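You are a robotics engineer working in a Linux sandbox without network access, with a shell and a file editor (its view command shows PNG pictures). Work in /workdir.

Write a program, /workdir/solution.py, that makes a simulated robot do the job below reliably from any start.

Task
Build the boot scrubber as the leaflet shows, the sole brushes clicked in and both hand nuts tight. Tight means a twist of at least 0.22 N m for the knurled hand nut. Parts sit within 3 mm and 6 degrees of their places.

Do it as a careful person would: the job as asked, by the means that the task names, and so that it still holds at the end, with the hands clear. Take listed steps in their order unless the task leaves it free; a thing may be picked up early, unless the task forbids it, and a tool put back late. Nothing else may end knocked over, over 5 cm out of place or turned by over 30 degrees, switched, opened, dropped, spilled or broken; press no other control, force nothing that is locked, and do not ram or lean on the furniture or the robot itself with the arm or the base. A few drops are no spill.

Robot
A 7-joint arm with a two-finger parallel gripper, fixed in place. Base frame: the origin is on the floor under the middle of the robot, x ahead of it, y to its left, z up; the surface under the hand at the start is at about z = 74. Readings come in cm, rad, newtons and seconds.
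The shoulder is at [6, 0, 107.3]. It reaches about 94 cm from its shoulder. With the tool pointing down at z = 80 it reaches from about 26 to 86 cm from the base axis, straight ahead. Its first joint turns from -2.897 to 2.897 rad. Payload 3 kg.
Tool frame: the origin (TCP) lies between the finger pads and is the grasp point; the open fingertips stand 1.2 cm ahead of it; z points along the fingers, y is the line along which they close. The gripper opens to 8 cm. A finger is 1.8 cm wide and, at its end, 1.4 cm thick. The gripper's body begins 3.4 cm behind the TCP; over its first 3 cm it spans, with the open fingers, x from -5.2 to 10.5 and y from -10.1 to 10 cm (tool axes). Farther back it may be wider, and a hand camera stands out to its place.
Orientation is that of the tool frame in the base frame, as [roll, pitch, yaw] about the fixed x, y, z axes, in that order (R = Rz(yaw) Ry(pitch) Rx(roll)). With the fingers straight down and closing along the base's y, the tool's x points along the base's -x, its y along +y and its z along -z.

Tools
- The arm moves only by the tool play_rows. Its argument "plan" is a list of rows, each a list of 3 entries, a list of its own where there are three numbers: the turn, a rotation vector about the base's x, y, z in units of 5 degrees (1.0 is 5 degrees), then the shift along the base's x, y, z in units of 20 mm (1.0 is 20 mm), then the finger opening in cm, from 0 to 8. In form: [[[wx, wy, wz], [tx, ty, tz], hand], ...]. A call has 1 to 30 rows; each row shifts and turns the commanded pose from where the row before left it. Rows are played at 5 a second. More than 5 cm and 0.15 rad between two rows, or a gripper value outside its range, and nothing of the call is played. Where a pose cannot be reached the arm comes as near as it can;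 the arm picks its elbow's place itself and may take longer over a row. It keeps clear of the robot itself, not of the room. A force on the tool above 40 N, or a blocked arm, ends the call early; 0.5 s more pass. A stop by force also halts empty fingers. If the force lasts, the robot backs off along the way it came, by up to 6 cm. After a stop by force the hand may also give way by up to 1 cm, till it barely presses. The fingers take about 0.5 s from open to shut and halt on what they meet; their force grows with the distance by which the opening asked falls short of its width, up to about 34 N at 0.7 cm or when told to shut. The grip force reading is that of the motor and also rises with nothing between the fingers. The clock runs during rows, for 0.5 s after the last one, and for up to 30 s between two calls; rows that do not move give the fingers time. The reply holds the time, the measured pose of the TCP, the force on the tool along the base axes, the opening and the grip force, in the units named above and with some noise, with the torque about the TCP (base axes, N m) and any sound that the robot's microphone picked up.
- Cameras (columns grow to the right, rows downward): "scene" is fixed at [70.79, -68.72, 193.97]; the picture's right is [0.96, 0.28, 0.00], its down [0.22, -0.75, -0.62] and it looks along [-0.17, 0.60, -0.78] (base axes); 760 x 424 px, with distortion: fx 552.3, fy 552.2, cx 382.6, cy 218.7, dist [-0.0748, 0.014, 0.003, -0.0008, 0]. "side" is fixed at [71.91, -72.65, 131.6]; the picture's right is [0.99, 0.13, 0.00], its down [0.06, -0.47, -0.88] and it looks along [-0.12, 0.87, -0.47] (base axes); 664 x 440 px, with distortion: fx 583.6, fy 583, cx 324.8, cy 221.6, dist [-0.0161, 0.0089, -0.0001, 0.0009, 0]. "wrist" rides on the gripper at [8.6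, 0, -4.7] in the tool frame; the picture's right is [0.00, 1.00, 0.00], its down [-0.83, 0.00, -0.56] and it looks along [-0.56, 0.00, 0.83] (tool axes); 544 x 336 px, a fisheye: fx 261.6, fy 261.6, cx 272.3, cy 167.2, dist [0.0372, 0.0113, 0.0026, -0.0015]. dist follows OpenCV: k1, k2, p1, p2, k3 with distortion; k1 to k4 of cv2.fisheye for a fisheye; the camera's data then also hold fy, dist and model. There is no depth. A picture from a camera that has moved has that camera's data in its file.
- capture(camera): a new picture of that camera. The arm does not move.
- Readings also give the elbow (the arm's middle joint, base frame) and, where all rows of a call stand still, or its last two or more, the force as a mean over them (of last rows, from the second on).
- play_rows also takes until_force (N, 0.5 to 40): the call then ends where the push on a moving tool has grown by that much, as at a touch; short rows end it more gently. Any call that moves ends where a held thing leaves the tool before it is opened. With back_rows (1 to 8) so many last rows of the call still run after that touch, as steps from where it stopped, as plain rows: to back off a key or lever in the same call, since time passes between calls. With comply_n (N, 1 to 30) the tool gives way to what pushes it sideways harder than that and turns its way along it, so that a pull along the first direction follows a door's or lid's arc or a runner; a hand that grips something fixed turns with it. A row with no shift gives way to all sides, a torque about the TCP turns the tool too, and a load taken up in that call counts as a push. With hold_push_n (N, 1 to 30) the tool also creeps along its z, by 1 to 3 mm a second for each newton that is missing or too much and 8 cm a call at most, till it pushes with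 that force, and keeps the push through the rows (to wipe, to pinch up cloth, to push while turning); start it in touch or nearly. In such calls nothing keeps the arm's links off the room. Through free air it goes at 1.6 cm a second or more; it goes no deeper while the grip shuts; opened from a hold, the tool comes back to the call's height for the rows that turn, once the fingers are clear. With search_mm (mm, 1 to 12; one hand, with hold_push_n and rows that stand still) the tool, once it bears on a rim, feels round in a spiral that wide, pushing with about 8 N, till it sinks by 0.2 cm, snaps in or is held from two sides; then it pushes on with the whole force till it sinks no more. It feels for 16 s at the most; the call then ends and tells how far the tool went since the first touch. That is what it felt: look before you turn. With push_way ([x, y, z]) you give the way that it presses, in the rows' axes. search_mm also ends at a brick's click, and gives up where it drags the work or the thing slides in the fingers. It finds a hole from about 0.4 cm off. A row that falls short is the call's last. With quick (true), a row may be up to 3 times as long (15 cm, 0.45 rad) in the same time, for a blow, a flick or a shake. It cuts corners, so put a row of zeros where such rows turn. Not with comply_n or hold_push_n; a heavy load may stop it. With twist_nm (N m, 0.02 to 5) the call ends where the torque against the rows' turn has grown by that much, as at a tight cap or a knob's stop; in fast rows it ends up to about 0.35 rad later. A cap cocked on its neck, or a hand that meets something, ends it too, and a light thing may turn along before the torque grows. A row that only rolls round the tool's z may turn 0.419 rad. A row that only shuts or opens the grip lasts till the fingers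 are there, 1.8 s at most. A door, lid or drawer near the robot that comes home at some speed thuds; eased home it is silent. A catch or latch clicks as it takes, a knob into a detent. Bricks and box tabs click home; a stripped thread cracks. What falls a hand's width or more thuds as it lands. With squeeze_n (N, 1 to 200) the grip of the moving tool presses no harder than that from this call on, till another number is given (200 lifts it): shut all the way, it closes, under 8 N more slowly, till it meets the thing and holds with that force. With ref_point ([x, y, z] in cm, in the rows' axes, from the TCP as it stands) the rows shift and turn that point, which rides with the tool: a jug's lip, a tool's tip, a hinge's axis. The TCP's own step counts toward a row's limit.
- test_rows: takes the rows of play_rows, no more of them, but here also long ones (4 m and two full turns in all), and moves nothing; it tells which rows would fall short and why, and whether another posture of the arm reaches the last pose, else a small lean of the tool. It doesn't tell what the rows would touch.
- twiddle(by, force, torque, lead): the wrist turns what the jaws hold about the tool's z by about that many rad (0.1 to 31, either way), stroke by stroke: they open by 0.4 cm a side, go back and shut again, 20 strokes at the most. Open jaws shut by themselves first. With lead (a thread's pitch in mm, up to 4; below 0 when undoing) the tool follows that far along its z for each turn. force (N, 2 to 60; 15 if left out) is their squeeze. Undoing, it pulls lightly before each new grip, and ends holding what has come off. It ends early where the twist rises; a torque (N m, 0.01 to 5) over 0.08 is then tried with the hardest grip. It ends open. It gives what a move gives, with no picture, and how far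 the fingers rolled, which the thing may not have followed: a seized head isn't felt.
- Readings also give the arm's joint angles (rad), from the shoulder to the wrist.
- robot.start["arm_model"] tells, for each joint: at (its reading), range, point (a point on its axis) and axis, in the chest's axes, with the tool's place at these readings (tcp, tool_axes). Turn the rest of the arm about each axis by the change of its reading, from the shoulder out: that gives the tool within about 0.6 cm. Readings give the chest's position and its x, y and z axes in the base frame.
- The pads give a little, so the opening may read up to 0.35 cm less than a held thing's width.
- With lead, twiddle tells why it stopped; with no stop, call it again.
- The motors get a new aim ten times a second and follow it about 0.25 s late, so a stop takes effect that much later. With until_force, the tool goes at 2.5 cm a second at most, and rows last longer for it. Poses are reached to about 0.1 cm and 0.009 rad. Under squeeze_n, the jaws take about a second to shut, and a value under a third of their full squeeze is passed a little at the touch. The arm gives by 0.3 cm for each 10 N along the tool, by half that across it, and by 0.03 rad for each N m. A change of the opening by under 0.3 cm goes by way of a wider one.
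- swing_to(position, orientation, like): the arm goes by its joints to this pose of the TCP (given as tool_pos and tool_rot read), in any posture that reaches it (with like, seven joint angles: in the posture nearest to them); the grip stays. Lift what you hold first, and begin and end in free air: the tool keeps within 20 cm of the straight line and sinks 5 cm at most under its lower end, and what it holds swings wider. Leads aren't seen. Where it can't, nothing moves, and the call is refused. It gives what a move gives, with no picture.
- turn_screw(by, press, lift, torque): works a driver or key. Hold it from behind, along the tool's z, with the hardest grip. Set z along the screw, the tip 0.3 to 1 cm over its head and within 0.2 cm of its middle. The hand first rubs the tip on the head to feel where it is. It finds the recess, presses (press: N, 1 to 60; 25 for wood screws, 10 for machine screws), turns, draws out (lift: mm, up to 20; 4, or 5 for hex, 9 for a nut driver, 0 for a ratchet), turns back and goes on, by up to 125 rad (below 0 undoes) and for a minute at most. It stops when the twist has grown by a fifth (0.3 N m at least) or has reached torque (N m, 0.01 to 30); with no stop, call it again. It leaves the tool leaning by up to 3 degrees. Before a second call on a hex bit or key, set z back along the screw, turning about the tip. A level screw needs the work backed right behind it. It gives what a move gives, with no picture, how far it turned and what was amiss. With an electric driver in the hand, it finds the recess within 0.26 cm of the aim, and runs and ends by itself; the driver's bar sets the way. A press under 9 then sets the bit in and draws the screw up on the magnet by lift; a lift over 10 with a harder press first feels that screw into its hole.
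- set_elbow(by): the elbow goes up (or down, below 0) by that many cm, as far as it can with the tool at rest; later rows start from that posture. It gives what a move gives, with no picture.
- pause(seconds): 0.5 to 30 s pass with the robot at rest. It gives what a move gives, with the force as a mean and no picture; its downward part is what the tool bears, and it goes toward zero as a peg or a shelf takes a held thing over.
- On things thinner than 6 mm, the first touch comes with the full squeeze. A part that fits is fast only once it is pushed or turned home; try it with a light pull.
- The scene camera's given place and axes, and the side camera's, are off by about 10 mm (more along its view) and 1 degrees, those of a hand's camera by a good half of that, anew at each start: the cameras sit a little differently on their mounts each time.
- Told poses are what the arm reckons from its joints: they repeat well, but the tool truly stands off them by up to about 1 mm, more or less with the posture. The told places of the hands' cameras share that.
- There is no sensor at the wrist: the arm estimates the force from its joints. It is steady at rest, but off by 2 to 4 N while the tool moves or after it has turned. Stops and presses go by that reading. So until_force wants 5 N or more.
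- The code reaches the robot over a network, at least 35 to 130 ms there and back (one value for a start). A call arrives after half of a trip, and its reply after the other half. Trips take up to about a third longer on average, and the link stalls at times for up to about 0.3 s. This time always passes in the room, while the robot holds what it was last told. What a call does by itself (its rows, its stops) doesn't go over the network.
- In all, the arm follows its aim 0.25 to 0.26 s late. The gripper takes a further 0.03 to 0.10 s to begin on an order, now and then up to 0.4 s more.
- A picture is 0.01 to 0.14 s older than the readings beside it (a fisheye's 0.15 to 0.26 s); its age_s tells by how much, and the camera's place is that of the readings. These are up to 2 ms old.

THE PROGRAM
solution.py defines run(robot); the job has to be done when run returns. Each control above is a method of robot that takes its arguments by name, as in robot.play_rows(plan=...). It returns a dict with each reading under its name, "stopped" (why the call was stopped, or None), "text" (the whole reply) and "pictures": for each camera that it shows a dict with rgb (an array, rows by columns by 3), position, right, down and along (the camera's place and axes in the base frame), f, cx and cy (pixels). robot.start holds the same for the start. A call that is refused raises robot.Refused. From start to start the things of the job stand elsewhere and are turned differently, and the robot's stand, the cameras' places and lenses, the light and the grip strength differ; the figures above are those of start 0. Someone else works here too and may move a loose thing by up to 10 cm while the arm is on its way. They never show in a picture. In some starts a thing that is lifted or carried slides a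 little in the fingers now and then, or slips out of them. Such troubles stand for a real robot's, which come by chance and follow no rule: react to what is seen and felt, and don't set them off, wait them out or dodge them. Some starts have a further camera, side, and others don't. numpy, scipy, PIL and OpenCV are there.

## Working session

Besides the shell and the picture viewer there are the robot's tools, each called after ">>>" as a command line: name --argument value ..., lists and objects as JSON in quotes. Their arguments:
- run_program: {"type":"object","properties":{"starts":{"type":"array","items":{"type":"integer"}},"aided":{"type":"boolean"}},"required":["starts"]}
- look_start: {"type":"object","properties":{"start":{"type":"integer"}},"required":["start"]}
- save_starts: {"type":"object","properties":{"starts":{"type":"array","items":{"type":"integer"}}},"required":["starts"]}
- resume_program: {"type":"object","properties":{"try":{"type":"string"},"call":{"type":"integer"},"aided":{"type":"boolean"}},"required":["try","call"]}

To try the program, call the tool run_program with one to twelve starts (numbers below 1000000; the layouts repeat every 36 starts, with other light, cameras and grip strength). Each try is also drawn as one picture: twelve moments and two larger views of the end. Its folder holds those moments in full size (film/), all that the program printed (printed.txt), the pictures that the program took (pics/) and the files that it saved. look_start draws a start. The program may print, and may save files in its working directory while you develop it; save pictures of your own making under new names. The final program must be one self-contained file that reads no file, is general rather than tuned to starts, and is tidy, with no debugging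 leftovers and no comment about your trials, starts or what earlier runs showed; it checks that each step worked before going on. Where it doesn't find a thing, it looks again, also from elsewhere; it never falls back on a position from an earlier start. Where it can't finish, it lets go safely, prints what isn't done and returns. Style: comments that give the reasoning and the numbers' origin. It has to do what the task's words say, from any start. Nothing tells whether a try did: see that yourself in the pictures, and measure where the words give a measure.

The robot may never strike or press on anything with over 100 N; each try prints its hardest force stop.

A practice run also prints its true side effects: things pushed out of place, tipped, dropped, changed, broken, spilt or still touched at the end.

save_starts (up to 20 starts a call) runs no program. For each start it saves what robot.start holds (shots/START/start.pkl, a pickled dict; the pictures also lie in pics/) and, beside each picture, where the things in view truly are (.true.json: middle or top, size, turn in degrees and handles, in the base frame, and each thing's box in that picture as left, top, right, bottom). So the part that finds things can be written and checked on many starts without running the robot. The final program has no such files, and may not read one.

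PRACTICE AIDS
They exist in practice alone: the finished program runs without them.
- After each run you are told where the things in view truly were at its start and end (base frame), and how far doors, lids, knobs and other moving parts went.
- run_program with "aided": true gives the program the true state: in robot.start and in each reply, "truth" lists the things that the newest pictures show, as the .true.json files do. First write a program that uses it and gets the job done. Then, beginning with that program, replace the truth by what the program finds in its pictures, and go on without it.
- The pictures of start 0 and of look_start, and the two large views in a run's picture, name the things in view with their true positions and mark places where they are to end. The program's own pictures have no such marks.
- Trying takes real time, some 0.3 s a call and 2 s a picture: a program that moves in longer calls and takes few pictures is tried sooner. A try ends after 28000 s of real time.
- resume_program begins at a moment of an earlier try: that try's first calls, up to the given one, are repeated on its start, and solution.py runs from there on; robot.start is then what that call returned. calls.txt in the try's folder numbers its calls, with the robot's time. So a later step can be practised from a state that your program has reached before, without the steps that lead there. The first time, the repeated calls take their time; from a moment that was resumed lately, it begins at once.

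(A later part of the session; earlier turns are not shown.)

```bash
cd /workdir && ls runs | tail -20 && wc src/*.py && cat src/00_head.py src/05_dev.py src/70_job.py
```

```text
014_start60
014_start61
014_start63
014_start69
015_start1
015_start12
015_start15
015_start23
015_start27
015_start3
015_start36
015_start9
016_start1
016_start12
016_start15
016_start3
016_start45
016_start47
016_start61
016_start9
  136   548  4185 src/00_head.py
    4     6    43 src/05_dev.py
  125   782  5916 src/10_view.py
  316  2006 14400 src/20_shapes.py
  115   725  5936 src/30_fit.py
  116   814  5990 src/40_find.py
  164  1005  7838 src/50_arm.py
  189  1344 11119 src/60_bench.py
  531  3265 26947 src/70_job.py
 1696 10495 82374 total
"""Builds the boot scrubber as its leaflet shows.

The leaflet's steps: (1) the plate, (2) four sole brushes into their pockets, (3) a spacer sleeve
on each post, (4-6) a red, a blue and a yellow bristle ring on each post, (7) the hand nuts,
collar down, (8) the mud bar into its slots.

All measuring is done by fitting the edges of simple models to the wrist camera's pictures. The
camera's mount is first calibrated on the plate. Each part is measured where it lies, again in
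the fingers together with the plate, and is checked in its place before the next is fetched.

Lengths are in cm, angles in degrees, forces in N unless said otherwise. The kit's sizes were
measured in close pictures of the wrist camera; the hand's are from the robot's description.
"""
import itertools
from collections import namedtuple
from functools import cached_property

import cv2
import numpy as np
from scipy.ndimage import gaussian_filter1d, grey_opening, maximum_filter
from scipy.optimize import least_squares
from scipy.spatial.transform import Rotation

X, Y, Z = np.eye(3)
BENCH_Z = 74.0
SHOULDER = np.array([6.0, 0.0, 107.3])
DOWN = np.diag([-1.0, 1.0, -1.0])  # the tool's axes with the fingers straight down

# The plate's frame: origin under its middle, x along the bench, y from the mud bar to the back.
PLATE_TOP = 0.8
POCKET_YS = (11.0, 5.33, -0.33, -6.0)
POSTS = ((-8.8, 2.5), (8.8, 2.5))
POST_TOP = 11.4
POST_SHOULDER = 9.5   # here the 1.2 cm post narrows, by a cone, to its 0.8 cm thread
SLOT_Y = -11.5
SLOT_TOP = 3.0


class Failed(Exception):
    """A step did not work; the text says what was seen or felt."""


class Regrip(Failed):
    """The part is safe in the fingers, but can't be fitted as it is held."""


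class Dropped(Failed):
    """The part has left the fingers."""


class GiveUp(Exception):
    """Trying again would not help."""


# ---------------------------------------------------------------------------------------------
# Geometry
# ---------------------------------------------------------------------------------------------

def first(entry):
    return entry[0]


def unit(v):
    return v / np.maximum(np.linalg.norm(v, axis=-1, keepdims=True), 1e-9)


def turn(vector):
    """The rotation matrix of a rotation vector given in degrees."""
    return Rotation.from_rotvec(vector, degrees=True).as_matrix()


def turn_vector(matrix):
    return Rotation.from_matrix(matrix).as_rotvec(degrees=True)


def angle_between(a, b):
    return np.degrees(np.arccos(np.clip(a @ b, -1, 1)))


def swing(a, b):
    """The shortest rotation vector that takes the direction a to b."""
    axis = np.cross(a, b)
    return unit(axis if axis.any() else X) * angle_between(a, b)


def heading(v):
    return np.degrees(np.arctan2(v[1], v[0]))


def grid(*axes):
    return np.stack(np.meshgrid(*axes, indexing='ij'), -1).reshape(-1, len(axes)).astype(float)


def span(low, high, step):
    """Evenly spaced numbers from low to high, both included, at most step apart."""
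    return np.linspace(low, high, int(np.ceil((high - low) / step - 1e-9)) + 1)


class Pose:
    """A rigid motion: pose(points) moves points, a @ b chains two of them."""

    def __init__(self, p=(0, 0, 0), R=np.eye(3)):
        self.p, self.R = np.array(p, float), R

    def __call__(self, points):
        return np.asarray(points, float) @ self.R.T + self.p

    def __matmul__(self, other):
        return Pose(self(other.p), self.R @ other.R)

    @property
    def inv(self):
        return Pose(-self.p @ self.R, self.R.T)

    @property
    def axis(self):
        return self.R[:, 2]

    def shifted(self, by):
        return Pose(self.p + by, self.R)

    def nudged(self, six):
        """Shifted by six[:3] and turned by six[3:], both in its own axes."""
        return self @ Pose(six[:3], turn(six[3:6]))

    def gap(self, other):
        """How far, and by what angle, another pose is from this one."""
        return (np.linalg.norm(other.p - self.p),
                np.linalg.norm(turn_vector(other.R @ self.R.T)))


def about(point, vector):
    """The motion that turns things about a point by a rotation vector."""
    return Pose(point, turn(vector)) @ Pose(-point)


NOTES = []
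def note(*a): NOTES.append(a)


# ---------------------------------------------------------------------------------------------
# The job
# ---------------------------------------------------------------------------------------------

# Views as (x, y in the plate's frame, distance, yaw, pitch). Every spot of the bench is in two or
# three of them; those of the plate are turned far apart for the calibration.
OVERVIEW = (0, 9, 40, 0, 14)
SURVEY = [(0, 0, 32, 150, 22), (0, 0, 32, 80, 10), (-33, -6, 28, 50, 22), (-33, 16, 28, 20, 22),
          (4, 18, 28, 0, 15), (4, -12, 26, 0, 25), (0, 0, 32, -80, 10), (33, -6, 28, -50, 22),
          (30, 19, 29, -30, 15)]
FRINGE = [(44, 20, 30, 10, 10), (44, -12, 28, -10, 15), (18, -16, 26, -40, 25), (-18, -16, 26, 40, 25),
          (-46, -12, 28, 10, 15), (-46, 20, 30, -10, 10), (-16, 22, 30, -20, 10), (18, 22, 30, 20, 10)]
WHOLE_BENCH = (-62, -28), (54, 44)
MOST_LEAN = 76    # of the tool; only a toppled part needs so much
HOVER = 6.0       # the last look before a grip is taken from this far back along the fingers
PLAY = 1.6        # the fingers open this much wider than the part that they come down on
RELEASE = 0.6     # and this much to let go, which still fits between two seated brushes
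SLIDE = 2.8       # a part may hang this much lower than it was gripped and still be held
THREAD_LEAD = 0.125  # M8
TIGHT = 0.22      # N m, as the task says
SURELY = 0.1      # N m: three times the noise of a measured twist


def approach(tool):
    """The poses of a pick: back along the fingers, at the grip, and lifted."""
    return [tool.shifted(-HOVER * tool.axis), tool, tool.shifted(5 * Z)]


class Job:
    def __init__(self, robot):
        self.robot, self.arm = robot, Arm(robot)
        self.bench = self.seat = self.held = self.picked_at = None

    # --- Getting about

    def route(self, goal, *onward):
        """The lowest way to the goal that leaves 2 cm to everything, or None."""
        start, obstacles = self.arm.tool, self.bench.obstacles()
        opening = max(self.arm.opening, self.arm.hand)

        def free(poses, gap):
            return all(reach_margin(pose) > -0.5 and self.bench.room(pose, opening, obstacles, self.held) > gap
                       for pose in path(poses, 2.5))

        over_plate = Pose(self.bench.plate.p, turn(Z * heading(self.bench.plate.R[:, 1])) @ DOWN)
        for via, height in itertools.product(([], [over_plate]), (8, 12, 16, 20, 24, 29, 34)):
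            high = [pose.shifted(max(BENCH_Z + height - pose.p[2], 0) * Z) for pose in [start, *via, goal]]
            if (free(high, 2.0) and free([start, high[0]], 0.1) and free([high[-1], goal], 0.1)
                    and self.arm.can_follow([*high, goal, *onward])):
                return high + [goal]
        return None

    def go_to_any(self, goals):
        """Goes to the first of the poses that can be got to, and returns its index."""
        for index, poses in enumerate(goals[:12]):
            way = self.route(*poses)
            if way:
                self.arm.move(way, rest=2)
                return index
        raise Failed('there is no way for the hand to get there')

    def rise(self, by):
        self.arm.move([self.arm.tool.shifted(max(by, 0) * Z)], step=1.5)

    # --- Looking

    def view_of(self, x, y, distance, yaw, pitch):
        plate = self.bench.plate
        goals = [looking_at(plate((x, y, 0)), distance + back, heading(plate.R[:, 1]) + yaw, pitch + more)
                 for back in (0, 8) for more in (0, -8, 8, -16, 16, -24, 24)]
        self.go_to_any([[goal] for goal in goals if reach_margin(goal) > 1])
        return self.arm.look()

    def views_of(self, places):
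        views = []
        for place in places:
            self.arm.hand = 8.0  # open fingers hide the least
            try:
                views.append(self.view_of(*place))
            except Failed as why:
                print(f'A view is left out: {why}.')
        return views

    def glimpses(self):
        """Pictures in which to seek the plate: the fixed cameras', then the hand's from high up."""
        pictures = self.robot.start['pictures']
        yield from (pictures[name] for name in ('scene', 'side') if name in pictures)
        for direction in (0, 45, -45):
            towards = turn(Z * direction)
            self.arm.move([Pose(SHOULDER + towards @ (42, 0, 5), towards @ turn(20 * Y) @ DOWN)], rest=2)
            yield from (self.robot.capture(camera=name)['pictures'][name] for name in ('wrist', 'scene'))

    def survey(self):
        """Finds the plate, the camera's mount, the leaflet and the loose parts."""
        self.rise(max(BENCH_Z + 30 - self.arm.tool.p[2], 0))  # above the leaflet's top
        for picture in self.glimpses():
            view = View(picture, Camera())
            balance(view.camera, view.rgb, 1.0)  # the room is mostly grey
            plate = spot_plate(view)
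            if plate:
                break
        else:
            raise Failed('the plate is nowhere to be seen')
        self.bench = Bench(plate)
        view = self.view_of(*OVERVIEW)
        flanks = plate(grid((-30, -26, -22, 22, 26, 30), span(-8, 8, 2), [0]))
        balance(view.camera, view.at('rgb', flanks), BOARD_COLOUR)
        self.bench = Bench(spot_plate(view) or plate)
        self.bench.leaflet = spot_leaflet([view], self.bench.plate)
        views = [view] + self.views_of(SURVEY)
        self.bench = bench = Bench(calibrate(views, view.camera, self.bench.plate))
        bench.board = refine(views, BOARD, bench.board, np.array([3, 3, 0.01, 0.02, 0.02, 3]), (12, 6, 3))[0]
        bench.leaflet = spot_leaflet(views, bench.plate)
        note('survey', bench.plate, bench.board, bench.leaflet, view.camera.mount, view.camera.gains)
        self.look_everywhere(views)
        bench.first_views, bench.first_parts = views, list(bench.loose)

    def look_everywhere(self, views):
        """Takes stock of the whole bench, and goes closer to whatever is in doubt."""
        self.bench.take_stock(views, *WHOLE_BENCH, doubt=0.25)
        for part in list(self.bench.loose):
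            if part.merit < part.shape.sure and part in self.bench.loose:
                self.look_around(part.pose.p)

    def look_around(self, point):
        """Takes stock anew as far round a point as a part may have been moved, and a little more."""
        x, y, _ = self.bench.plate.inv(point)
        yaw = heading(point - SHOULDER) - heading(self.bench.plate.R[:, 1])
        views = self.views_of([(x, y, 28, yaw + side, pitch) for side, pitch in ((-60, 10), (0, 24), (60, 10))])
        if views:
            self.bench.take_stock(views, (x - 17, y - 17), (x + 17, y + 17), doubt=0.15)

    def track_plate(self, view):
        """The plate is loose, so it is measured again in each picture by which a part is put on it."""
        plate, share = refine([view], PLATE, self.bench.plate, (0.3, 0.3, 0.02, 0.01, 0.01, 1), (8, 4, 2))
        elsewhere = contrast([view], PLATE, plate, grid(span(-10, 10, 1), span(-10, 10, 1), [0])).max()
        note('plate', share, self.bench.plate.inv @ plate, elsewhere - contrast([view], PLATE, plate)[0])
        if share > 0.25 and elsewhere < contrast([view], PLATE, plate)[0] + 0.15:
            self.bench.plate = plate
            return
        view = self.view_of(*OVERVIEW)
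        plate = spot_plate(view) or plate
        plate.p[2] = self.bench.plate.p[2]
        self.bench.plate = refine([view], PLATE, plate, (2, 2, 0.02, 0.01, 0.01, 5), (14, 7, 3, 2))[0]
        raise Failed('the plate was not where it had been')

    # --- Picking up and putting down

    def grips_on(self, part):
        """The grips that have room and are in reach, as (cost, tool, grip), the best first."""
        shape, obstacles, options = part.shape, self.bench.obstacles(without=part), []
        poses, skin, serves = shape.alike(part.pose), part.pose(shape.skin), {}
        for grip, pose in itertools.product(sorted(shape.grips, key=lambda grip: grip.cost), poses):
            if options and grip.cost > min(options, key=first)[0] + 1.5 / len(options):
                break
            tool = pose @ grip.pose
            lean = angle_between(tool.axis, -Z)
            if lean > MOST_LEAN or abs(tool.R[2, 1]) > 0.55:  # rolled so far, the palm is on the ground
                continue
            if not grip.final:
                tool = self.bench.off_the_ground(tool, grip.width + PLAY)
            way = [tool.shifted(by) for by in (0 * Z, -3 * tool.axis, -HOVER * tool.axis, 3 * Z, 8 * Z, 14 * Z)]
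            if self.bench.room(tool, grip.width + PLAY, obstacles) < 0.2 or box_distance(tool.inv(skin), HAND_BOXES) < 0:
                continue
            reach = min(map(reach_margin, way))
            room = reach > 0.1 and min(self.bench.room(step, grip.width + PLAY, obstacles) for step in way)
            if room > 0.2:
                if grip.final and grip.pose not in serves:
                    serves[grip.pose] = any(self.seatings(Held(shape, grip.pose.inv, grip.width), obstacles))
                cost = (grip.cost + 3 * (not serves.get(grip.pose, True)) + 3 * ramp(room, 1.2, 0.2)
                        + ramp(reach, 1.5, 0) + lean / 100 + abs(wrist_roll(tool) - self.arm.rolled) / 400)
                options.append((cost, tool, grip._replace(pose=pose.inv @ tool)))
        return sorted(options, key=first)

    def look_closely(self, part):
        """Measures the part again from just above, or finds that it has been moved."""
        view, shape = self.arm.look(), part.shape
        self.bench.loose.remove(part)
        merit, pose = fit_level([view], shape, [part.pose])
        note('close', shape, merit, part.pose, pose)
        if merit < LEAST_MERIT or pose.gap(part.pose)[0] > 0.5:
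            raise Failed('it is not where it was seen')
        views, starts = [view] + part.views, [pose]
        if shape is NUT:  # from afar its two sides look much the same
            starts.append(pose @ about(shape.middle, 180 * X))
        tilt = 0.3 + min(angle_between(axis, Z) for axis in [*pose.R.T, *-pose.R.T]) / 5
        leeway = 0.1, 0.1, tilt / 20, tilt, tilt, 2
        merit, pose = best_fit(views, shape, starts, leeway, (4, 2), Pose(pose.p))
< truncated lines 360-394 >
...ol.shifted(-4 * tool.axis)], step=1.5, rest=0)
        stopped = arm.feel(4 * tool.axis, 8)
        if arm.tool.gap(tool)[0] > 0.4:
            raise Failed(f'the fingers did not get down beside it ({stopped})')
        arm.fingers(0)
        # Bristles are narrower than their block; a part that is taken askew is wider at first.
        if not -min(0.8, grip.width / 2) < arm.opening - grip.width < (0.45 if grip.final else 1.3):
            raise Failed(f'the fingers closed to {arm.opening:.1f} cm')
        self.bench.loose.remove(part)
        in_hand = Pose(grip.pose.p, grip.squared).inv.shifted(arm.tool.inv(tool.p) * [1, 0, 1])
        self.held = Held(shape, in_hand, grip.width)
        self.rise(5)
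        if not grip.final:
            raise Regrip('it could not be gripped as its place needs')

    def free_spots(self, radius):
        """Spots of the board with room around them, where the arm reaches well, the best first."""
        bench = self.bench
        spots = bench.board(grid(span(-33, 33, 2), span(-9, 9, 2), [BOARD.height]))
        spots = spots[~PLATE.covers(bench.plate, spots, radius + 2)]
        gaps = np.linalg.norm(spots[:, None, :2] - bench.obstacles()[::3, :2], axis=2).min(1) - radius
        awkward = np.maximum(abs(np.linalg.norm((spots - SHOULDER)[:, :2], axis=1) - 52) - 10, 0) / 5
        costs = (4 * ramp(gaps, 4, 0) + ramp(gaps, 10, 4) + awkward
                 + np.linalg.norm(spots - self.arm.tool.p, axis=1) / 50)
        chosen = []
        for spot in spots[np.argsort(costs)]:
            if len(chosen) < 6 and all(np.linalg.norm(spot - other) > 3 for other in chosen):
                chosen.append(spot)
        return chosen

    def put_down(self):
        """Stands the part on a free spot, as near to upright as the hand can turn it."""
        arm, bench, (shape, in_hand, width) = self.arm, self.bench, self.held
        obstacles, spots, options = bench.obstacles(), self.free_spots(shape.high[0]), []
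        for rank, rest in enumerate(shape.rests):
            if len(options) > 12 or angle_between(rest @ in_hand.inv.axis, -Z) > MOST_LEAN:
                continue
            for (order, spot), spin in itertools.product(enumerate(spots), range(0, 360, 20)):
                pose = bench.resting(shape, Pose(spot, turn(Z * spin) @ rest) @ Pose(-shape.middle))
                tool = pose @ in_hand.inv
                way = [tool.shifted(by) for by in (0 * Z, 4 * Z, 9 * Z, -3 * tool.axis)]
                if all(bench.room(step, width + PLAY, obstacles, self.held) > 0.2 and reach_margin(step) > 1
                       for step in way):
                    options.append((rank + order / 5 + tool.gap(arm.tool)[1] / 200, tool, pose))
        options.sort(key=first)
        _, tool, pose = options[self.go_to_any([[tool.shifted(3 * Z), tool] for _, tool, _ in options])]
        note('down', shape, pose, tool)
        arm.feel(-3.5 * Z, 5, step=0.3)
        self.let_go(PLAY)
        bench.loose.append(Part(0.0, shape, pose, []))
        self.picked_at = pose.p
        arm.move([arm.tool.shifted(0.3 * Z - 4 * tool.axis)], step=1.0)
        self.look_around(pose(shape.middle))

    def let_go(self, wider):
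        self.arm.fingers(max(self.arm.opening, self.held.width) + wider)
        self.held = None

    # --- Putting parts in their places

    def stop_height(self, tool, held, obstacles):
        """How far above the pose the hand has to stop, as when the post's top nears the palm."""
        for rise in np.arange(10, -0.1, -0.25):
            if self.bench.room(tool.shifted(rise * Z), held.width + RELEASE, obstacles) < 0.15:
                return rise + 0.25
        return 0.0

    def seatings(self, held, obstacles):
        """The ways to bring a part, held like this, to its seat, as (cost, tool, seat as turned)."""
        tip = POST_TOP - self.seat.p[2]
        # A part that is 1.5 cm down its post may be let go there; the others have to go all the way.
        highest = max(tip - 1.5 if isinstance(held.shape, Round) else 0, 0.6)
        for turned in held.shape.alike(self.seat):
            tool = self.bench.plate @ turned @ held.pose.inv
            if min(reach_margin(tool), reach_margin(tool.shifted((tip + 4.5) * Z))) > 1:
                stop = self.stop_height(tool, held, obstacles)
                if stop < highest:
                    yield abs(wrist_roll(tool) - self.arm.rolled) / 200 + stop, tool, turned

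    def carry_over(self):
        """Brings the part over its seat and measures both there. Returns the tool pose that seats it."""
        arm, bench = self.arm, self.bench
        options = sorted(self.seatings(self.held, bench.obstacles()), key=first)
        if not options:
            raise Regrip('the hand would have no room at its place')
        above = (POST_TOP + 4.5 - self.seat.p[2]) * Z
        turned = options[self.go_to_any([[tool.shifted(above), tool] for _, tool, _ in options])][2]
        view = arm.look()
        self.track_plate(view)
        return bench.plate @ turned @ self.measure_held(view).inv

    def measure_held(self, view):
        """The part's pose in the hand. One picture tells little of its height; touch will show that."""
        shape, in_hand, _ = self.held
        if shape is BAR:  # the pads place it better than its mirror faces can be seen
            return in_hand
        expected = view.tool @ in_hand
        merit, pose = fit_held(view, shape, expected)
        note('held', shape, merit, in_hand, view.tool.inv @ pose)
        if merit < 0.35:
            better, turned = fit_slid(view, shape, expected)
            if better > merit + 0.15:
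                self.held = self.held._replace(pose=view.tool.inv @ turned)
                raise Regrip('it has turned in the fingers')
        return view.tool.inv @ expected.shifted((pose.p - expected.p) * [1, 1, 0] * (merit > 0.25))

    def lower(self, tool, rim, inside, end, force=7):
        """Lowers the part into or onto its seat, down to `end`.

        The heights count from the seating pose. Off its mark, the part would stop at `rim`; it has
        entered once it is below `inside`.
        """
        arm, start = self.arm, tool.shifted((rim + SLIDE) * Z)
        arm.move([Pose((*tool.p[:2], max(arm.tool.p[2] - 2, start.p[2])), tool.R), start], 2.0)
        arm.settle(start)
        stopped = arm.feel((end - rim - SLIDE) * Z, force, step=0.4)
        note('lower', end, bool(stopped), arm.tool.p - tool.p, arm.force)

        def entered():
            return arm.tool.p[2] - tool.p[2] < inside or self.clicked()

        if not entered():
            arm.search(0.5)
            note('search', arm.tool.p - tool.p, arm.force)
        if not entered():
            raise Regrip('it did not find its way in')

    def place(self, shape, seat):
        tool = self.carry_over()
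        stop, tip = self.stop_height(tool, self.held, self.bench.obstacles()), POST_TOP - seat.p[2]
        if shape is BRUSH:
            self.lower(tool, 0.9, max(stop, 0.25) + 0.3, max(stop, 0.25))
        elif shape is BAR:
            self.lower(tool, SLOT_TOP - PLATE_TOP, 1.3, -0.4, 9)
        elif shape is NUT:
            self.lower(tool, tip, tip - 0.4, tip - 0.8, 9)
        else:
            self.lower(tool, tip, tip - 0.9, stop + 0.25)
        self.let_go(RELEASE if shape is BRUSH else PLAY)

    def clicked(self):
        """Whether one more brush has been heard to snap in than is on the list of those fitted."""
        return self.arm.clicks > len(self.bench.fitted)

    def click_in(self, seat):
        """Presses the brush home with the shut fingertips.

        Pressing it in while it is held would do, but opening the loaded fingers can spring it out.
        """
        arm = self.arm
        upright = turn(swing(arm.tool.axis, -Z)) @ arm.tool.R
        top = Pose((self.bench.plate @ seat)((0, 0, BRUSH.height + 1.2)), upright)
        self.rise(4)
        arm.hand = 1.0
        for along in (0, 2.5, -2.5):
            spot = top.shifted(along * self.bench.plate.R[:, 0])
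            arm.move([spot.shifted(1.2 * Z)], rest=2)
            arm.feel(-1.8 * Z, 14, step=0.25)
            note('press', arm.clicks, arm.tool.p - spot.p, arm.force)
            arm.move([spot.shifted(1.2 * Z)], step=0.6, rest=0)
            if self.clicked():
                return
        raise Failed('it did not click in')

    def screw_down(self, seat):
        """Runs the nut down its thread, a little over five and a half turns, and tightens it."""
        # At this height the pads cover the knurled head all the way down.
        centre, excess = (self.bench.plate @ seat)((0, 0, 2.2)), 0.0
        for strokes in (8, 1, 1, 1, 1, 1, 2, 2, 2, 2):
            for _ in range(strokes):
                centre = self.stroke(centre)
            # A weak grip slips not far above the mark, so that it takes several readings to be sure.
            excess += max(self.tighten(centre) - TIGHT, 0)
            if excess > SURELY:
                return
        raise GiveUp('a hand nut does not get tight')

    def grip_nut(self, centre, squeeze):
        """Grips the nut with the wrist wound back. Returns the place to which it has drawn the hand."""
        arm = self.arm
        arm.roll(centre, ROLL_RANGE[0] + 20 - arm.rolled)
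        arm.fingers(0, squeeze)
        if abs(arm.opening - NUT.width) > 0.45:
            raise Failed('it is not on its post')
        return np.array([*arm.tool.p[:2], centre[2]])

    def stroke(self, centre):
        """Three quarters of a turn with a grip so light that it slips once the nut is down.

        The nut centres the hand along the fingers' closing line, which at the end lies across
        that of the start. Following it keeps side loads off the loose plate. Returns the centre.
        """
        arm = self.arm
        arm.roll(self.grip_nut(centre, 14), 270, THREAD_LEAD)
        force, before = arm.force, centre
        centre = np.array([*arm.tool.p[:2], centre[2]])
        arm.fingers(NUT.width + PLAY)
        note('stroke', centre - before, force - arm.force)
        return centre

    def tighten(self, centre):
        """Turns the nut on in small steps with the full grip. Returns the twist that it withstood.

        The torque reading drifts as the wrist rolls, so the twist is taken as the drop in that
        reading when the fingers let go, with the wrist at rest.
        """
        arm = self.arm
        place = self.grip_nut(centre, 200)
        loaded = least = arm.twist(2)
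        for _ in range(16):
            arm.roll(place, 4)
            loaded = arm.twist(4 if arm.torque[2] - least > TIGHT + SURELY else 1)
            least = min(least, loaded)
            if loaded - least > TIGHT + 2 * SURELY:
                break
        arm.fingers(NUT.width + PLAY)
        twist = loaded - arm.twist(4)
        note('tighten', loaded - least, twist)
        return twist

    def sits(self, shape, seat):
        """Draws the hand back and looks whether the part is in its place, if need be from more sides.

        A part on a post can only be there or not. The bar could stick halfway, so its height is
        always measured, for which it takes views from the sides.
        """
        pose = self.bench.plate @ seat
        self.rise(max(3, self.bench.plate.p[2] + POST_TOP + 4 - self.arm.tool.p[2]))
        for sides in [(), (0,), (-50, 50)][2 * (shape is BAR):]:
            views = self.views_of([(*seat.p[:2], 28, side, 10) for side in sides]) or [self.arm.look()]
            leeway, within = ((0.2, 0.2, 0.5, 0, 3, 1), 0.5) if shape is BAR else ((0.1, 0.1, 0.5, 0, 0, 0), 0.9)
            merit, seen = best_fit(views, shape, [pose], leeway, (6, 4, 2))
            note('check', shape, pose, merit, seen.p - pose.p, seen.gap(pose)[1])
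            if merit > 0.33 and seen.gap(pose)[0] < within and seen.gap(pose)[1] < 4:
                return True
        return False

    def fit(self, shape, seat):
        """Carries out one step of the leaflet, starting over from wherever a trouble leaves things."""
        self.seat, trouble = seat, None
        for _ in range(12):  # to right a toppled part takes two rounds, and it may slip again
            try:
                if not (trouble and self.recover(trouble, shape, seat)):
                    if not self.held:
                        self.fetch(shape)
                    self.place(shape, seat)
                if shape is NUT:
                    self.screw_down(seat)
                if shape is BRUSH:
                    self.click_in(seat)
                elif not self.sits(shape, seat):
                    raise Failed('it is not to be seen in its place')
                self.bench.fitted.append((shape, seat))
                return
            except Failed as why:
                print(f'Trouble with a {shape.name}: {why}.')
                note('trouble', shape, str(why))
                trouble = why
        raise GiveUp(f'a {shape.name} could not be fitted')

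    def free_hand(self, trouble=None):
        """Lifts the hand above the posts, with the part if it still has it."""
        arm = self.arm
        if isinstance(trouble, Dropped) or self.held and arm.opening < self.held.width / 3:
            self.held = None
        if not self.held and arm.hand < arm.opening:
            arm.fingers(arm.opening + RELEASE)
        self.rise(self.bench.plate.p[2] + POST_TOP + 5 - arm.tool.p[2])

    def recover(self, trouble, shape, seat):
        """Finds out how things are after a trouble. Returns whether the part is in its place."""
        bench, place = self.bench, self.arm.tool.p
        self.free_hand(trouble)
        if self.held:
            if isinstance(trouble, Regrip):
                self.put_down()
            return False
        if bench.missing(shape) and PLATE.covers(bench.plate, place, 12):
            if self.clicked() if shape is BRUSH else self.sits(shape, seat):
                return True
        if isinstance(trouble, Dropped):  # the hand goes on for a bit before it notices
            back = (self.picked_at - place) * [1, 1, 0]
            place = place + unit(back) * min(np.linalg.norm(back), 8)
        self.look_around(place)
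        return False

    def withdraw(self):
        """Puts down what is held and takes the hand clear of the work."""
        if self.bench:
            self.free_hand()
        if self.held:
            self.put_down()
        self.rise(BENCH_Z + 26 - self.arm.tool.p[2])


def run(robot):
    job, left = Job(robot), list(STEPS)
    try:
        job.survey()
        while left:
            job.fit(*left[0])
            del left[0]
        print('The boot scrubber is built.')
    except (Failed, GiveUp, robot.Refused) as why:
        print(f'Stopped: {why}. Not fitted: {", ".join(shape.name for shape, _ in left)}.')
    try:
        job.withdraw()
    except (Failed, robot.Refused) as why:
        print(f'The hand could not be taken away: {why}.')
```

```bash
cd /workdir && sed -n 150,205p src/70_job.py; cat src/50_arm.py src/60_bench.py
```

```text
        """The grips that have room and are in reach, as (cost, tool, grip), the best first."""
        shape, obstacles, options = part.shape, self.bench.obstacles(without=part), []
        poses, skin, serves = shape.alike(part.pose), part.pose(shape.skin), {}
        for grip, pose in itertools.product(sorted(shape.grips, key=lambda grip: grip.cost), poses):
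            if options and grip.cost > min(options, key=first)[0] + 1.5 / len(options):
                break
            tool = pose @ grip.pose
            lean = angle_between(tool.axis, -Z)
            if lean > MOST_LEAN or abs(tool.R[2, 1]) > 0.55:  # rolled so far, the palm is on the ground
                continue
            if not grip.final:
                tool = self.bench.off_the_ground(tool, grip.width + PLAY)
            way = [tool.shifted(by) for by in (0 * Z, -3 * tool.axis, -HOVER * tool.axis, 3 * Z, 8 * Z, 14 * Z)]
            if self.bench.room(tool, grip.width + PLAY, obstacles) < 0.2 or box_distance(tool.inv(skin), HAND_BOXES) < 0:
                continue
            reach = min(map(reach_margin, way))
            room = reach > 0.1 and min(self.bench.room(step, grip.width + PLAY, obstacles) for step in way)
            if room > 0.2:
                if grip.final and grip.pose not in serves:
                    serves[grip.pose] = any(self.seatings(Held(shape, grip.pose.inv, grip.width), obstacles))
                cost = (grip.cost + 3 * (not serves.get(grip.pose, True)) + 3 * ramp(room, 1.2, 0.2)
                        + ramp(reach, 1.5, 0) + lean / 100 + abs(wrist_roll(tool) - self.arm.rolled) / 400)
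                options.append((cost, tool, grip._replace(pose=pose.inv @ tool)))
        return sorted(options, key=first)

    def look_closely(self, part):
        """Measures the part again from just above, or finds that it has been moved."""
        view, shape = self.arm.look(), part.shape
        self.bench.loose.remove(part)
        merit, pose = fit_level([view], shape, [part.pose])
        note('close', shape, merit, part.pose, pose)
        if merit < LEAST_MERIT or pose.gap(part.pose)[0] > 0.5:
            raise Failed('it is not where it was seen')
        views, starts = [view] + part.views, [pose]
        if shape is NUT:  # from afar its two sides look much the same
            starts.append(pose @ about(shape.middle, 180 * X))
        tilt = 0.3 + min(angle_between(axis, Z) for axis in [*pose.R.T, *-pose.R.T]) / 5
        leeway = 0.1, 0.1, tilt / 20, tilt, tilt, 2
        merit, pose = best_fit(views, shape, starts, leeway, (4, 2), Pose(pose.p))
        self.bench.loose.append(Part(merit, shape, pose, views))
        return self.bench.loose[-1]

    def choose(self, shape):
        """Goes above the part that is best taken next, looking for it first if need be."""
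        bench = self.bench
        for places in (None, SURVEY, FRINGE):
            if places:
                self.look_everywhere(self.views_of(places))
            elif bench.missing(shape):
                continue
            # One that has fallen on the plate may be in the way, so it goes first.
            options = [(cost - 30 * PLATE.covers(bench.plate, part.pose.p, -2), tool, grip, part)
                       for part in bench.stock(shape) for cost, tool, grip in self.grips_on(part)]
            if options:
                options.sort(key=first)
                self.arm.hand = float(min(options[0][2].width + PLAY, 8))
# ---------------------------------------------------------------------------------------------
# The arm
# ---------------------------------------------------------------------------------------------

EYE = np.array([8.6, 0.0, -4.7])    # the wrist camera in the tool frame, and the way it looks
SIGHT = unit(np.array([-0.56, 0.0, 0.83]))
ROLL_RANGE = (-209, 119)            # of the last joint


def posture(tool):
    """A guess at the arm's posture, elbow up: the forearm's frame, and the last joint's angle.

    By the arm's model the links are 32.7 and 39.3 long, and the forearm's axis is bent by 12
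    degrees. The last joint sits 8.8 beyond the wrist and 20.7 behind the TCP.
    """
    joint = tool.p - 20.7 * tool.axis
    onward = unit(joint - SHOULDER)
    wrist = joint - 8.8 * unit(onward - (onward @ tool.axis) * tool.axis)
    distance, back = np.linalg.norm(SHOULDER - wrist), unit(SHOULDER - wrist)
    side = unit(np.cross(back, Z))
    rise = np.degrees(np.arccos(np.clip((distance ** 2 + 39.3 ** 2 - 32.7 ** 2) / (2 * 39.3 * distance), -1, 1)))
    along, bent = turn(np.outer([rise, 0.8 * (rise + 12)], side)) @ back
    roll = (heading(-bent @ tool.R * [-1, 1, 1]) + 225) % 360 - 225
    return Pose(wrist, np.column_stack([along, side, np.cross(along, side)])), roll


def wrist_roll(tool):
    return posture(tool)[1]


def reach_margin(tool):
    """What is to spare of the elbow's range, which keeps the wrist 20.0 to 71.9 from the shoulder,
    or of the last joint's, in tens of degrees. This sorts out poses; test_rows has the last word.
    """
    forearm, roll = posture(tool)
    distance = np.linalg.norm(forearm.p - SHOULDER)
    return min(distance - 20.0, 71.9 - distance, (roll - ROLL_RANGE[0]) / 10, (ROLL_RANGE[1] - roll) / 10)


def lean_and_yaw(tool):
    """The tool's turn as a lean about x and y and a yaw, counted the way the last joint is wound."""
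    lean = swing(-Z, tool.axis)
    roughly = heading(tool.p - SHOULDER) - wrist_roll(tool)
    return lean + Z * (roughly + (heading(-(turn(-lean) @ tool.R)[:, 0]) - roughly + 180) % 360 - 180)


def path(poses, step=4.0, angle=8.0):
    """Small steps through the poses, the first left out, never turning past the last joint's stop."""
    steps = []
    for a, b in zip(poses, poses[1:]):
        start, end = lean_and_yaw(a), lean_and_yaw(b)
        # A row may turn 8.6 degrees; the more the tool leans, the more lean and yaw add up.
        turning = np.linalg.norm(end - start) * (1 + max(np.hypot(*start[:2]), np.hypot(*end[:2])) / 200)
        count = max(np.linalg.norm(b.p - a.p) / step, turning / angle)
        for t in np.linspace(0, 1, int(np.ceil(count - 1e-6)) + 1)[1:]:
            turns = start + t * (end - start)
            steps.append(Pose(a.p + t * (b.p - a.p), turn(turns * [1, 1, 0]) @ turn(turns * Z) @ DOWN))
    return steps


def looking_at(target, distance, yaw, pitch):
    """The tool pose with the target in the middle of the picture. Pitch 34 looks straight down."""
    R = turn(Z * yaw) @ turn(Y * pitch) @ DOWN
    return Pose(target - R @ (EYE + distance * SIGHT), R)


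class Arm:
    """The robot's controls, in terms of poses, and its latest readings.

    Rows count from the commanded pose, which isn't told and differs from the measured one while
    something pushes on the hand. So it is reckoned along here, as `aim`.
    """

    def __init__(self, robot):
        self.robot, self.camera = robot, Camera()
        self.clicks = 0  # brushes heard to snap in, less those heard to pop out
        self.read(robot.pause(seconds=0.5))
        self.aim, self.hand = self.tool, min(self.opening, 8.0)  # the pose and opening asked for

    def read(self, reply):
        self.tool = Pose(reply['tool_pos'], Rotation.from_euler('xyz', reply['tool_rot']).as_matrix())
        self.opening, self.rolled = reply['opening'], np.degrees(reply['joint angles'][6])
        self.force, self.torque = np.array(reply['contact_force']), np.array(reply['wrist_torque'])
        heard = str(reply.get('heard'))
        self.clicks += heard.count('snap') - heard.count('pop')
        return reply['stopped']

    def rows(self, poses):
        return [[(turn_vector(b.R @ a.R.T) / 5).tolist(), ((b.p - a.p) / 2).tolist(), self.hand]
                for a, b in zip([self.aim] + poses, poses)]

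    def play(self, poses, rest=0, **options):
        """Goes through the poses, a row each, and rests so many rows. Returns why it was stopped."""
        poses = poses + ([self.aim] + poses)[-1:] * rest
        for start in range(0, len(poses), 30):
            part = poses[start:start + 30]
            stopped = self.read(self.robot.play_rows(plan=self.rows(part), **options))
            self.aim = self.tool if stopped else part[-1]
            if stopped and 'left the tool' in stopped and self.hand == 0:
                raise Dropped('it slipped out of the fingers')
            if stopped:
                return stopped
        return None

    def move(self, poses, step=4.0, rest=1):
        """Goes through free air; any stop is a surprise."""
        stopped = self.play(path([self.aim] + poses, step), rest)
        # Unloaded, the hand is at its aim but for the joints' friction, so this stops any drift.
        self.aim = Pose((self.aim.p + self.tool.p) / 2, self.tool.R)
        if stopped or self.tool.gap(poses[-1])[0] > 1.5:
            self.aim = self.tool
            raise Failed(f'the arm stopped on its way ({stopped})')

    def settle(self, goal):
        """Takes out the millimetre by which the joints' friction may leave the hand off its goal."""
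        if self.tool.gap(goal)[0] > 0.08:
            self.play([self.aim.shifted(0.7 * (goal.p - self.tool.p))], 1)

    def feel(self, shift, force, step=0.5):
        """Shifts the hand slowly till the push has grown by the force. Returns why it stopped."""
        start, way = self.aim, unit(shift)
        stopped = self.play(path([start, start.shifted(shift)], step), until_force=force)
        if stopped and "row's line" in stopped:
            self.aim = start.shifted(way * (way @ (self.tool.p - start.p)))
        return stopped

    def search(self, width):
        """Bears lightly on a rim and feels round for the hole, by up to so many cm."""
        self.play([], rest=4, hold_push_n=6, search_mm=10 * width, push_way=[0, 0, -1])
        self.aim = self.tool

    def roll(self, place, by, lead=0.0):
        """Sets the hand upright at the place and rolls it clockwise, sinking by `lead` for each turn."""
        upright = turn(swing(self.aim.axis, -Z)) @ self.aim.R
        poses = [Pose(place - lead * angle / 360 * Z, turn(-angle * Z) @ upright)
                 for angle in np.linspace(0, by, int(abs(by) / 23) + 2)]  # a row may roll 24 degrees
        stopped = self.play(path([self.aim, poses[0]]) + poses[1:])
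        if stopped:
            raise Failed(f'the wrist stopped as it turned ({stopped})')

    def twist(self, readings):
        """The torque about the vertical, as a mean of so many readings."""
        values = [self.torque[2]]
        while len(values) < readings:
            self.read(self.robot.pause(seconds=0.5))
            values.append(self.torque[2])
        return np.mean(values)

    def fingers(self, opening, squeeze=200):
        self.hand = float(min(opening, 8.0))
        self.play([], rest=2, squeeze_n=squeeze)

    def can_follow(self, poses):
        rows = self.rows(path([self.aim] + poses, 25.0, 60.0))
        try:
            return not rows or 'fall short' not in self.robot.test_rows(plan=rows)['text']
        except self.robot.Refused:  # too long a way to be tested
            return False

    def look(self):
        picture = self.robot.capture(camera='wrist')['pictures']['wrist']
        return View(picture, self.camera, self.tool, self.opening)


# ---------------------------------------------------------------------------------------------
# What is known of the bench, and where the hand has room
# ---------------------------------------------------------------------------------------------

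Part = namedtuple('Part', 'merit shape pose views')  # a loose part and the pictures that show it
Held = namedtuple('Held', 'shape pose width')        # a part in the fingers, in the tool's frame

HAND_BOXES = [
    ((-2.4, -10.1, -6.0), (2.4, 10.1, -3.4)),   # the palm, which widens toward the flange
    ((-3.1, -10.3, -10.3), (3.1, 10.3, -6.0)),
    ((-5.2, -1.6, -10.3), (7.0, 1.6, -5.0)),    # the camera's stalk, and the box opposite
    ((7.0, -1.6, -10.3), (12.0, 1.6, -3.4)),    # the camera
    ((-4.5, -9.8, -14.5), (4.5, 9.8, -10.3)),   # the last link with its handle and plug
    ((-5.5, -5.5, -28.0), (5.5, 5.5, -14.5)),
]
FOREARM_BOX = ((-6, -12, -6), (39, 12, 6))


def box_distance(points, boxes):
    """The distance of the nearest point from the boxes; below zero where one is inside."""
    boxes = np.array(boxes)
    out = np.maximum(boxes[:, 0] - points[:, None], points[:, None] - boxes[:, 1])
    return (np.linalg.norm(np.maximum(out, 0), axis=2) + np.minimum(out.max(2), 0)).min(initial=99)


class Bench:
    def __init__(self, plate):
        self.plate, self.board = plate, plate.shifted(-BOARD.height * Z)
        self.leaflet = None
        self.loose = []   # Parts
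        self.fitted = []  # entries of STEPS
        self.first_views, self.first_parts = [], []  # from before anything was touched

    def ground(self, points, margin=0.0):
        """The height of the bench, board or plate under the points."""
        return (self.board.p[2] + BOARD.height * BOARD.covers(self.board, points, margin)
                + PLATE_TOP * PLATE.covers(self.plate, points, margin))

    def resting(self, shape, pose):
        skin = pose(shape.skin)
        return pose.shifted(Z * (self.ground(skin) - skin[:, 2]).max())

    def obstacles(self, without=None):
        """Points on everything that stands up from the ground."""
        own = [box_skin((x - 0.55, y - 0.55, 0), (x + 0.55, y + 0.55, POST_TOP), 1.1) for x, y in POSTS]
        own += [box_skin((x - 1.2, SLOT_Y - 1.2, 0), (x + 1.2, SLOT_Y + 1.2, SLOT_TOP), 1.2) for x in (-6, 6)]
        own += [seat(shape.skin) for shape, seat in self.fitted]
        points = [self.plate(np.concatenate(own))]
        points += [part.pose(part.shape.skin) for part in self.loose if part is not without]
        points += [part.pose(box_skin((x - 0.7, -1.3, 0), (x + 0.7, 1.3, 1.3), 0.7))  # the bar's two forks
                   for part in self.first_parts if part.shape is BAR for x in (-4.5, 4.5)]
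        if self.leaflet:
            card = self.leaflet(box_skin(LEAFLET.low - [0.5, 0.5, -0.2], LEAFLET.high + [0.5, 0.5, 0], 1.5))
            rims = card[abs(self.leaflet.inv(card)[:, 0]) > LEAFLET.high[0]]
            points += [card] + [rims - share * (rims[:, 2:] - BENCH_Z) * Z for share in span(0.1, 1, 0.1)]
        return np.concatenate(points)

    def height_of(self, tool, boxes):
        """How far the lowest corner of these boxes of the hand is above the ground."""
        corners = tool(np.concatenate([grid(*zip(*box)) for box in boxes]))
        return (corners[:, 2] - self.ground(corners, 0.3)).min()

    def off_the_ground(self, tool, opening):
        """The pose, raised if need be till the fingertips clear the ground by the arm's accuracy."""
        return tool.shifted(max(0.15 - self.height_of(tool, finger_boxes(opening)), 0) * Z)

    def room(self, tool, opening, obstacles, held=None):
        """The narrowest gap between the arm, with what it holds, and the things around."""
        near = tool.inv(obstacles[np.linalg.norm(obstacles - tool((0, 0, -10)), axis=1) < 22])
        fingers = finger_boxes(opening)
        # Heights are known better than places, so the fingertips' gap to the ground counts fourfold.
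        gaps = [box_distance(near, fingers + HAND_BOXES), 4 * self.height_of(tool, fingers[::3]),
                self.height_of(tool, HAND_BOXES), box_distance(posture(tool)[0].inv(obstacles), [FOREARM_BOX])]
        if held:
            gaps.append(box_distance(held.pose.inv(near), [(held.shape.low, held.shape.high)]))
        return min(gaps)

    def stock(self, shape):
        return [part for part in self.loose if part.shape is shape]

    def missing(self, shape):
        return sum(other is shape for other, _ in STEPS[len(self.fitted):]) - len(self.stock(shape))

    def taken(self, shape, pose):
        """Whether a part in this pose would be in or on something known. The brushes can bear one."""
        middle = pose(shape.middle)
        x, y, z = self.plate.inv(middle)
        if np.hypot(abs(x) - 6, y - SLOT_Y) < 2 and z < SLOT_TOP:
            return True
        plumb, skin = middle - np.outer(range(6), Z), pose(shape.skin)
        things = [(part.shape, part.pose, plumb) for part in self.loose]
        things += [(other, self.plate @ seat, middle if other is BRUSH else plumb) for other, seat in self.fitted]
        return any(other.holds(place, points).any() or other.holds(place, skin, -0.3).mean() > 0.2
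                   for other, place, points in things)

    def always_there(self, views, shape, pose):
        """Whether what looks like the part was there already when all such parts were elsewhere."""
        middle = pose(shape.middle)
        all_found = sum(part.shape is shape for part in self.first_parts) == sum(s is shape for s, _ in STEPS)
        if not all_found or any(part.shape.holds(part.pose, middle, 1.5) for part in self.first_parts):
            return False
        before = contrast(nearest_views(self.first_views, middle), shape, pose, grid(*[(-0.3, 0, 0.3)] * 3))
        return before.max() > 0.6 * contrast(views, shape, pose)[0]

    def fit_standing(self, views, shape, upright):
        """Fits a part that stands level or leans over the board's edge, as (merit, pose)."""
        shifts = grid(*[shape.probe * span(-2, 2, 0.7)] * 2, [0])
        starts = best_guesses(views, shape, [upright], shifts)
        merit, pose = best_fit(views, shape, starts, (1, 1, 0.02, 0.3, 0.3, 10))
        around = self.ground(upright.p + (shape.high[0] + 0.5) * SPOKES)
        if shape.tilts and around.max() > self.ground(upright.p, -0.5):
            hinge = unit(np.cross(around @ SPOKES, Z))
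            poses = [self.resting(shape, about(upright(1.5 * shape.middle), hinge * tilt) @ upright)
                     for tilt in shape.tilts]
            starts = best_guesses(views, shape, poses, shifts, count=2)
            leaning = best_fit(views, shape, starts, (1, 1, 0.12, 1.5, 1.5, 10))
            if leaning[0] > merit + 0.03:
                return leaning
        return merit, pose

    def fit_fallen(self, views, shape, spot):
        """Fits a part that lies level in some attitude, or leans in any way, as (merit, pose)."""
        pose = spot
        for angle, step in ((24, 0.6), (12, 0.4), (6, 0.25)):
            turns = angle * grid((-1, 0, 1), (-1, 0, 1), (-1, 0, 1)) * shape.size / shape.size.max()
            poses = [pose @ about(shape.middle, vector) for vector in turns if np.count_nonzero(vector) < 3]
            shifts = step * grid(span(-1, 1, 1), span(-1, 1, 1), span(-2, 2, 1))
            pose = best_guesses(views, shape, poses, shifts, min(step, shape.probe))[0]
        merit, pose = best_fit(views, shape, [pose, spot], (1, 1, 1, 15, 15, 15), (6, 4, 3, 2))
        skin = pose(shape.skin)
        sunk = max((self.ground(skin, -0.4) - skin[:, 2]).max() - 0.4, 0)
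        # The freer fit has to be clearly better, and may not be in the ground.
        merit, pose = max((merit - 0.08 - sunk / 2, pose), fit_level(views, shape, [spot]), key=first)
        return merit * (len(views) > 1 and not self.always_there(views, shape, pose)), pose

    def search(self, views, shape, spots, fit):
        """Fits the shape at the likeliest spots that are free. Returns a Part for each."""
        found = []
        for _, spot in sorted(spots, key=first, reverse=True):
            middle = spot(shape.middle)
            near = nearest_views(views, middle)
            tried = any(shape.holds(part.pose, middle) for part in found)
            if near and not (tried or self.taken(shape, spot) or self.always_there(near, shape, spot)):
                merit, pose = fit(near, shape, spot)
                found.append(Part(merit, shape, pose, near))
            if len(found) > self.missing(shape) + 2:
                break
        return found

    def accept(self, parts, least):
        for part in sorted(parts, key=first, reverse=True):
            if part.merit > least and self.missing(part.shape) and not self.taken(part.shape, part.pose):
                self.loose.append(part)

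    def take_stock(self, views, low, high, doubt):
        """Finds the loose parts anew within a rectangle of the plate's frame.

        Each is sought where it was, then upright anywhere, then toppled, till a fit is sure.
        Failing that, the best fit is taken if its merit falls short by less than `doubt`.
        """
        xs, ys = np.arange(low[0], high[0], CELL), np.arange(low[1], high[1], CELL)
        ground = self.plate(grid(xs, ys, [0])).reshape(len(xs), len(ys), 3)
        ground[..., 2] = self.ground(ground)
        # The plainest go first, so that a hub isn't taken for a sleeve, nor bristles for a nut.
        found = {shape: [] for shape in [*RINGS, BRUSH, BAR, NUT, SLEEVE]}
        for part in list(self.loose):
            shape, place = part.shape, self.plate.inv(part.pose.p)[:2]
            near = nearest_views(views, part.pose(shape.middle))
            if len(near) > 1 and (place > np.add(low, 3)).all() and (place < np.add(high, -3)).all():
                self.loose.remove(part)
                merit, pose = fit_level(near, shape, [part.pose])
                note('again', shape, merit, pose.gap(part.pose))
                unmoved = pose.gap(part.pose)[0] < 0.3 and LEAST_MERIT < merit < part.merit
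                found[shape].append(part if unmoved else Part(merit, shape, pose, near))
                self.accept(found[shape], shape.sure)
        for shape in filter(self.missing, found):
            spots = likely_spots(views, shape, UPRIGHT, ground, self.plate.R)
            found[shape] += self.search(views, shape, spots, self.fit_standing)
            self.accept(found[shape], shape.sure)
            if self.missing(shape):
                for attitude in [UPRIGHT] + shape.falls:
                    # It may lie on the ground, which is likeliest, lean on something, or be on the brushes.
                    spots = [(score - lift / 40, spot) for lift in (0, 1.8, BRUSH.height)
                             for score, spot in likely_spots(views, shape, attitude, ground + lift * Z, self.plate.R)]
                    found[shape] += self.search(views, shape, spots, self.fit_fallen)
                self.accept(found[shape], shape.sure - doubt)
            note('stock', shape, found[shape])
```

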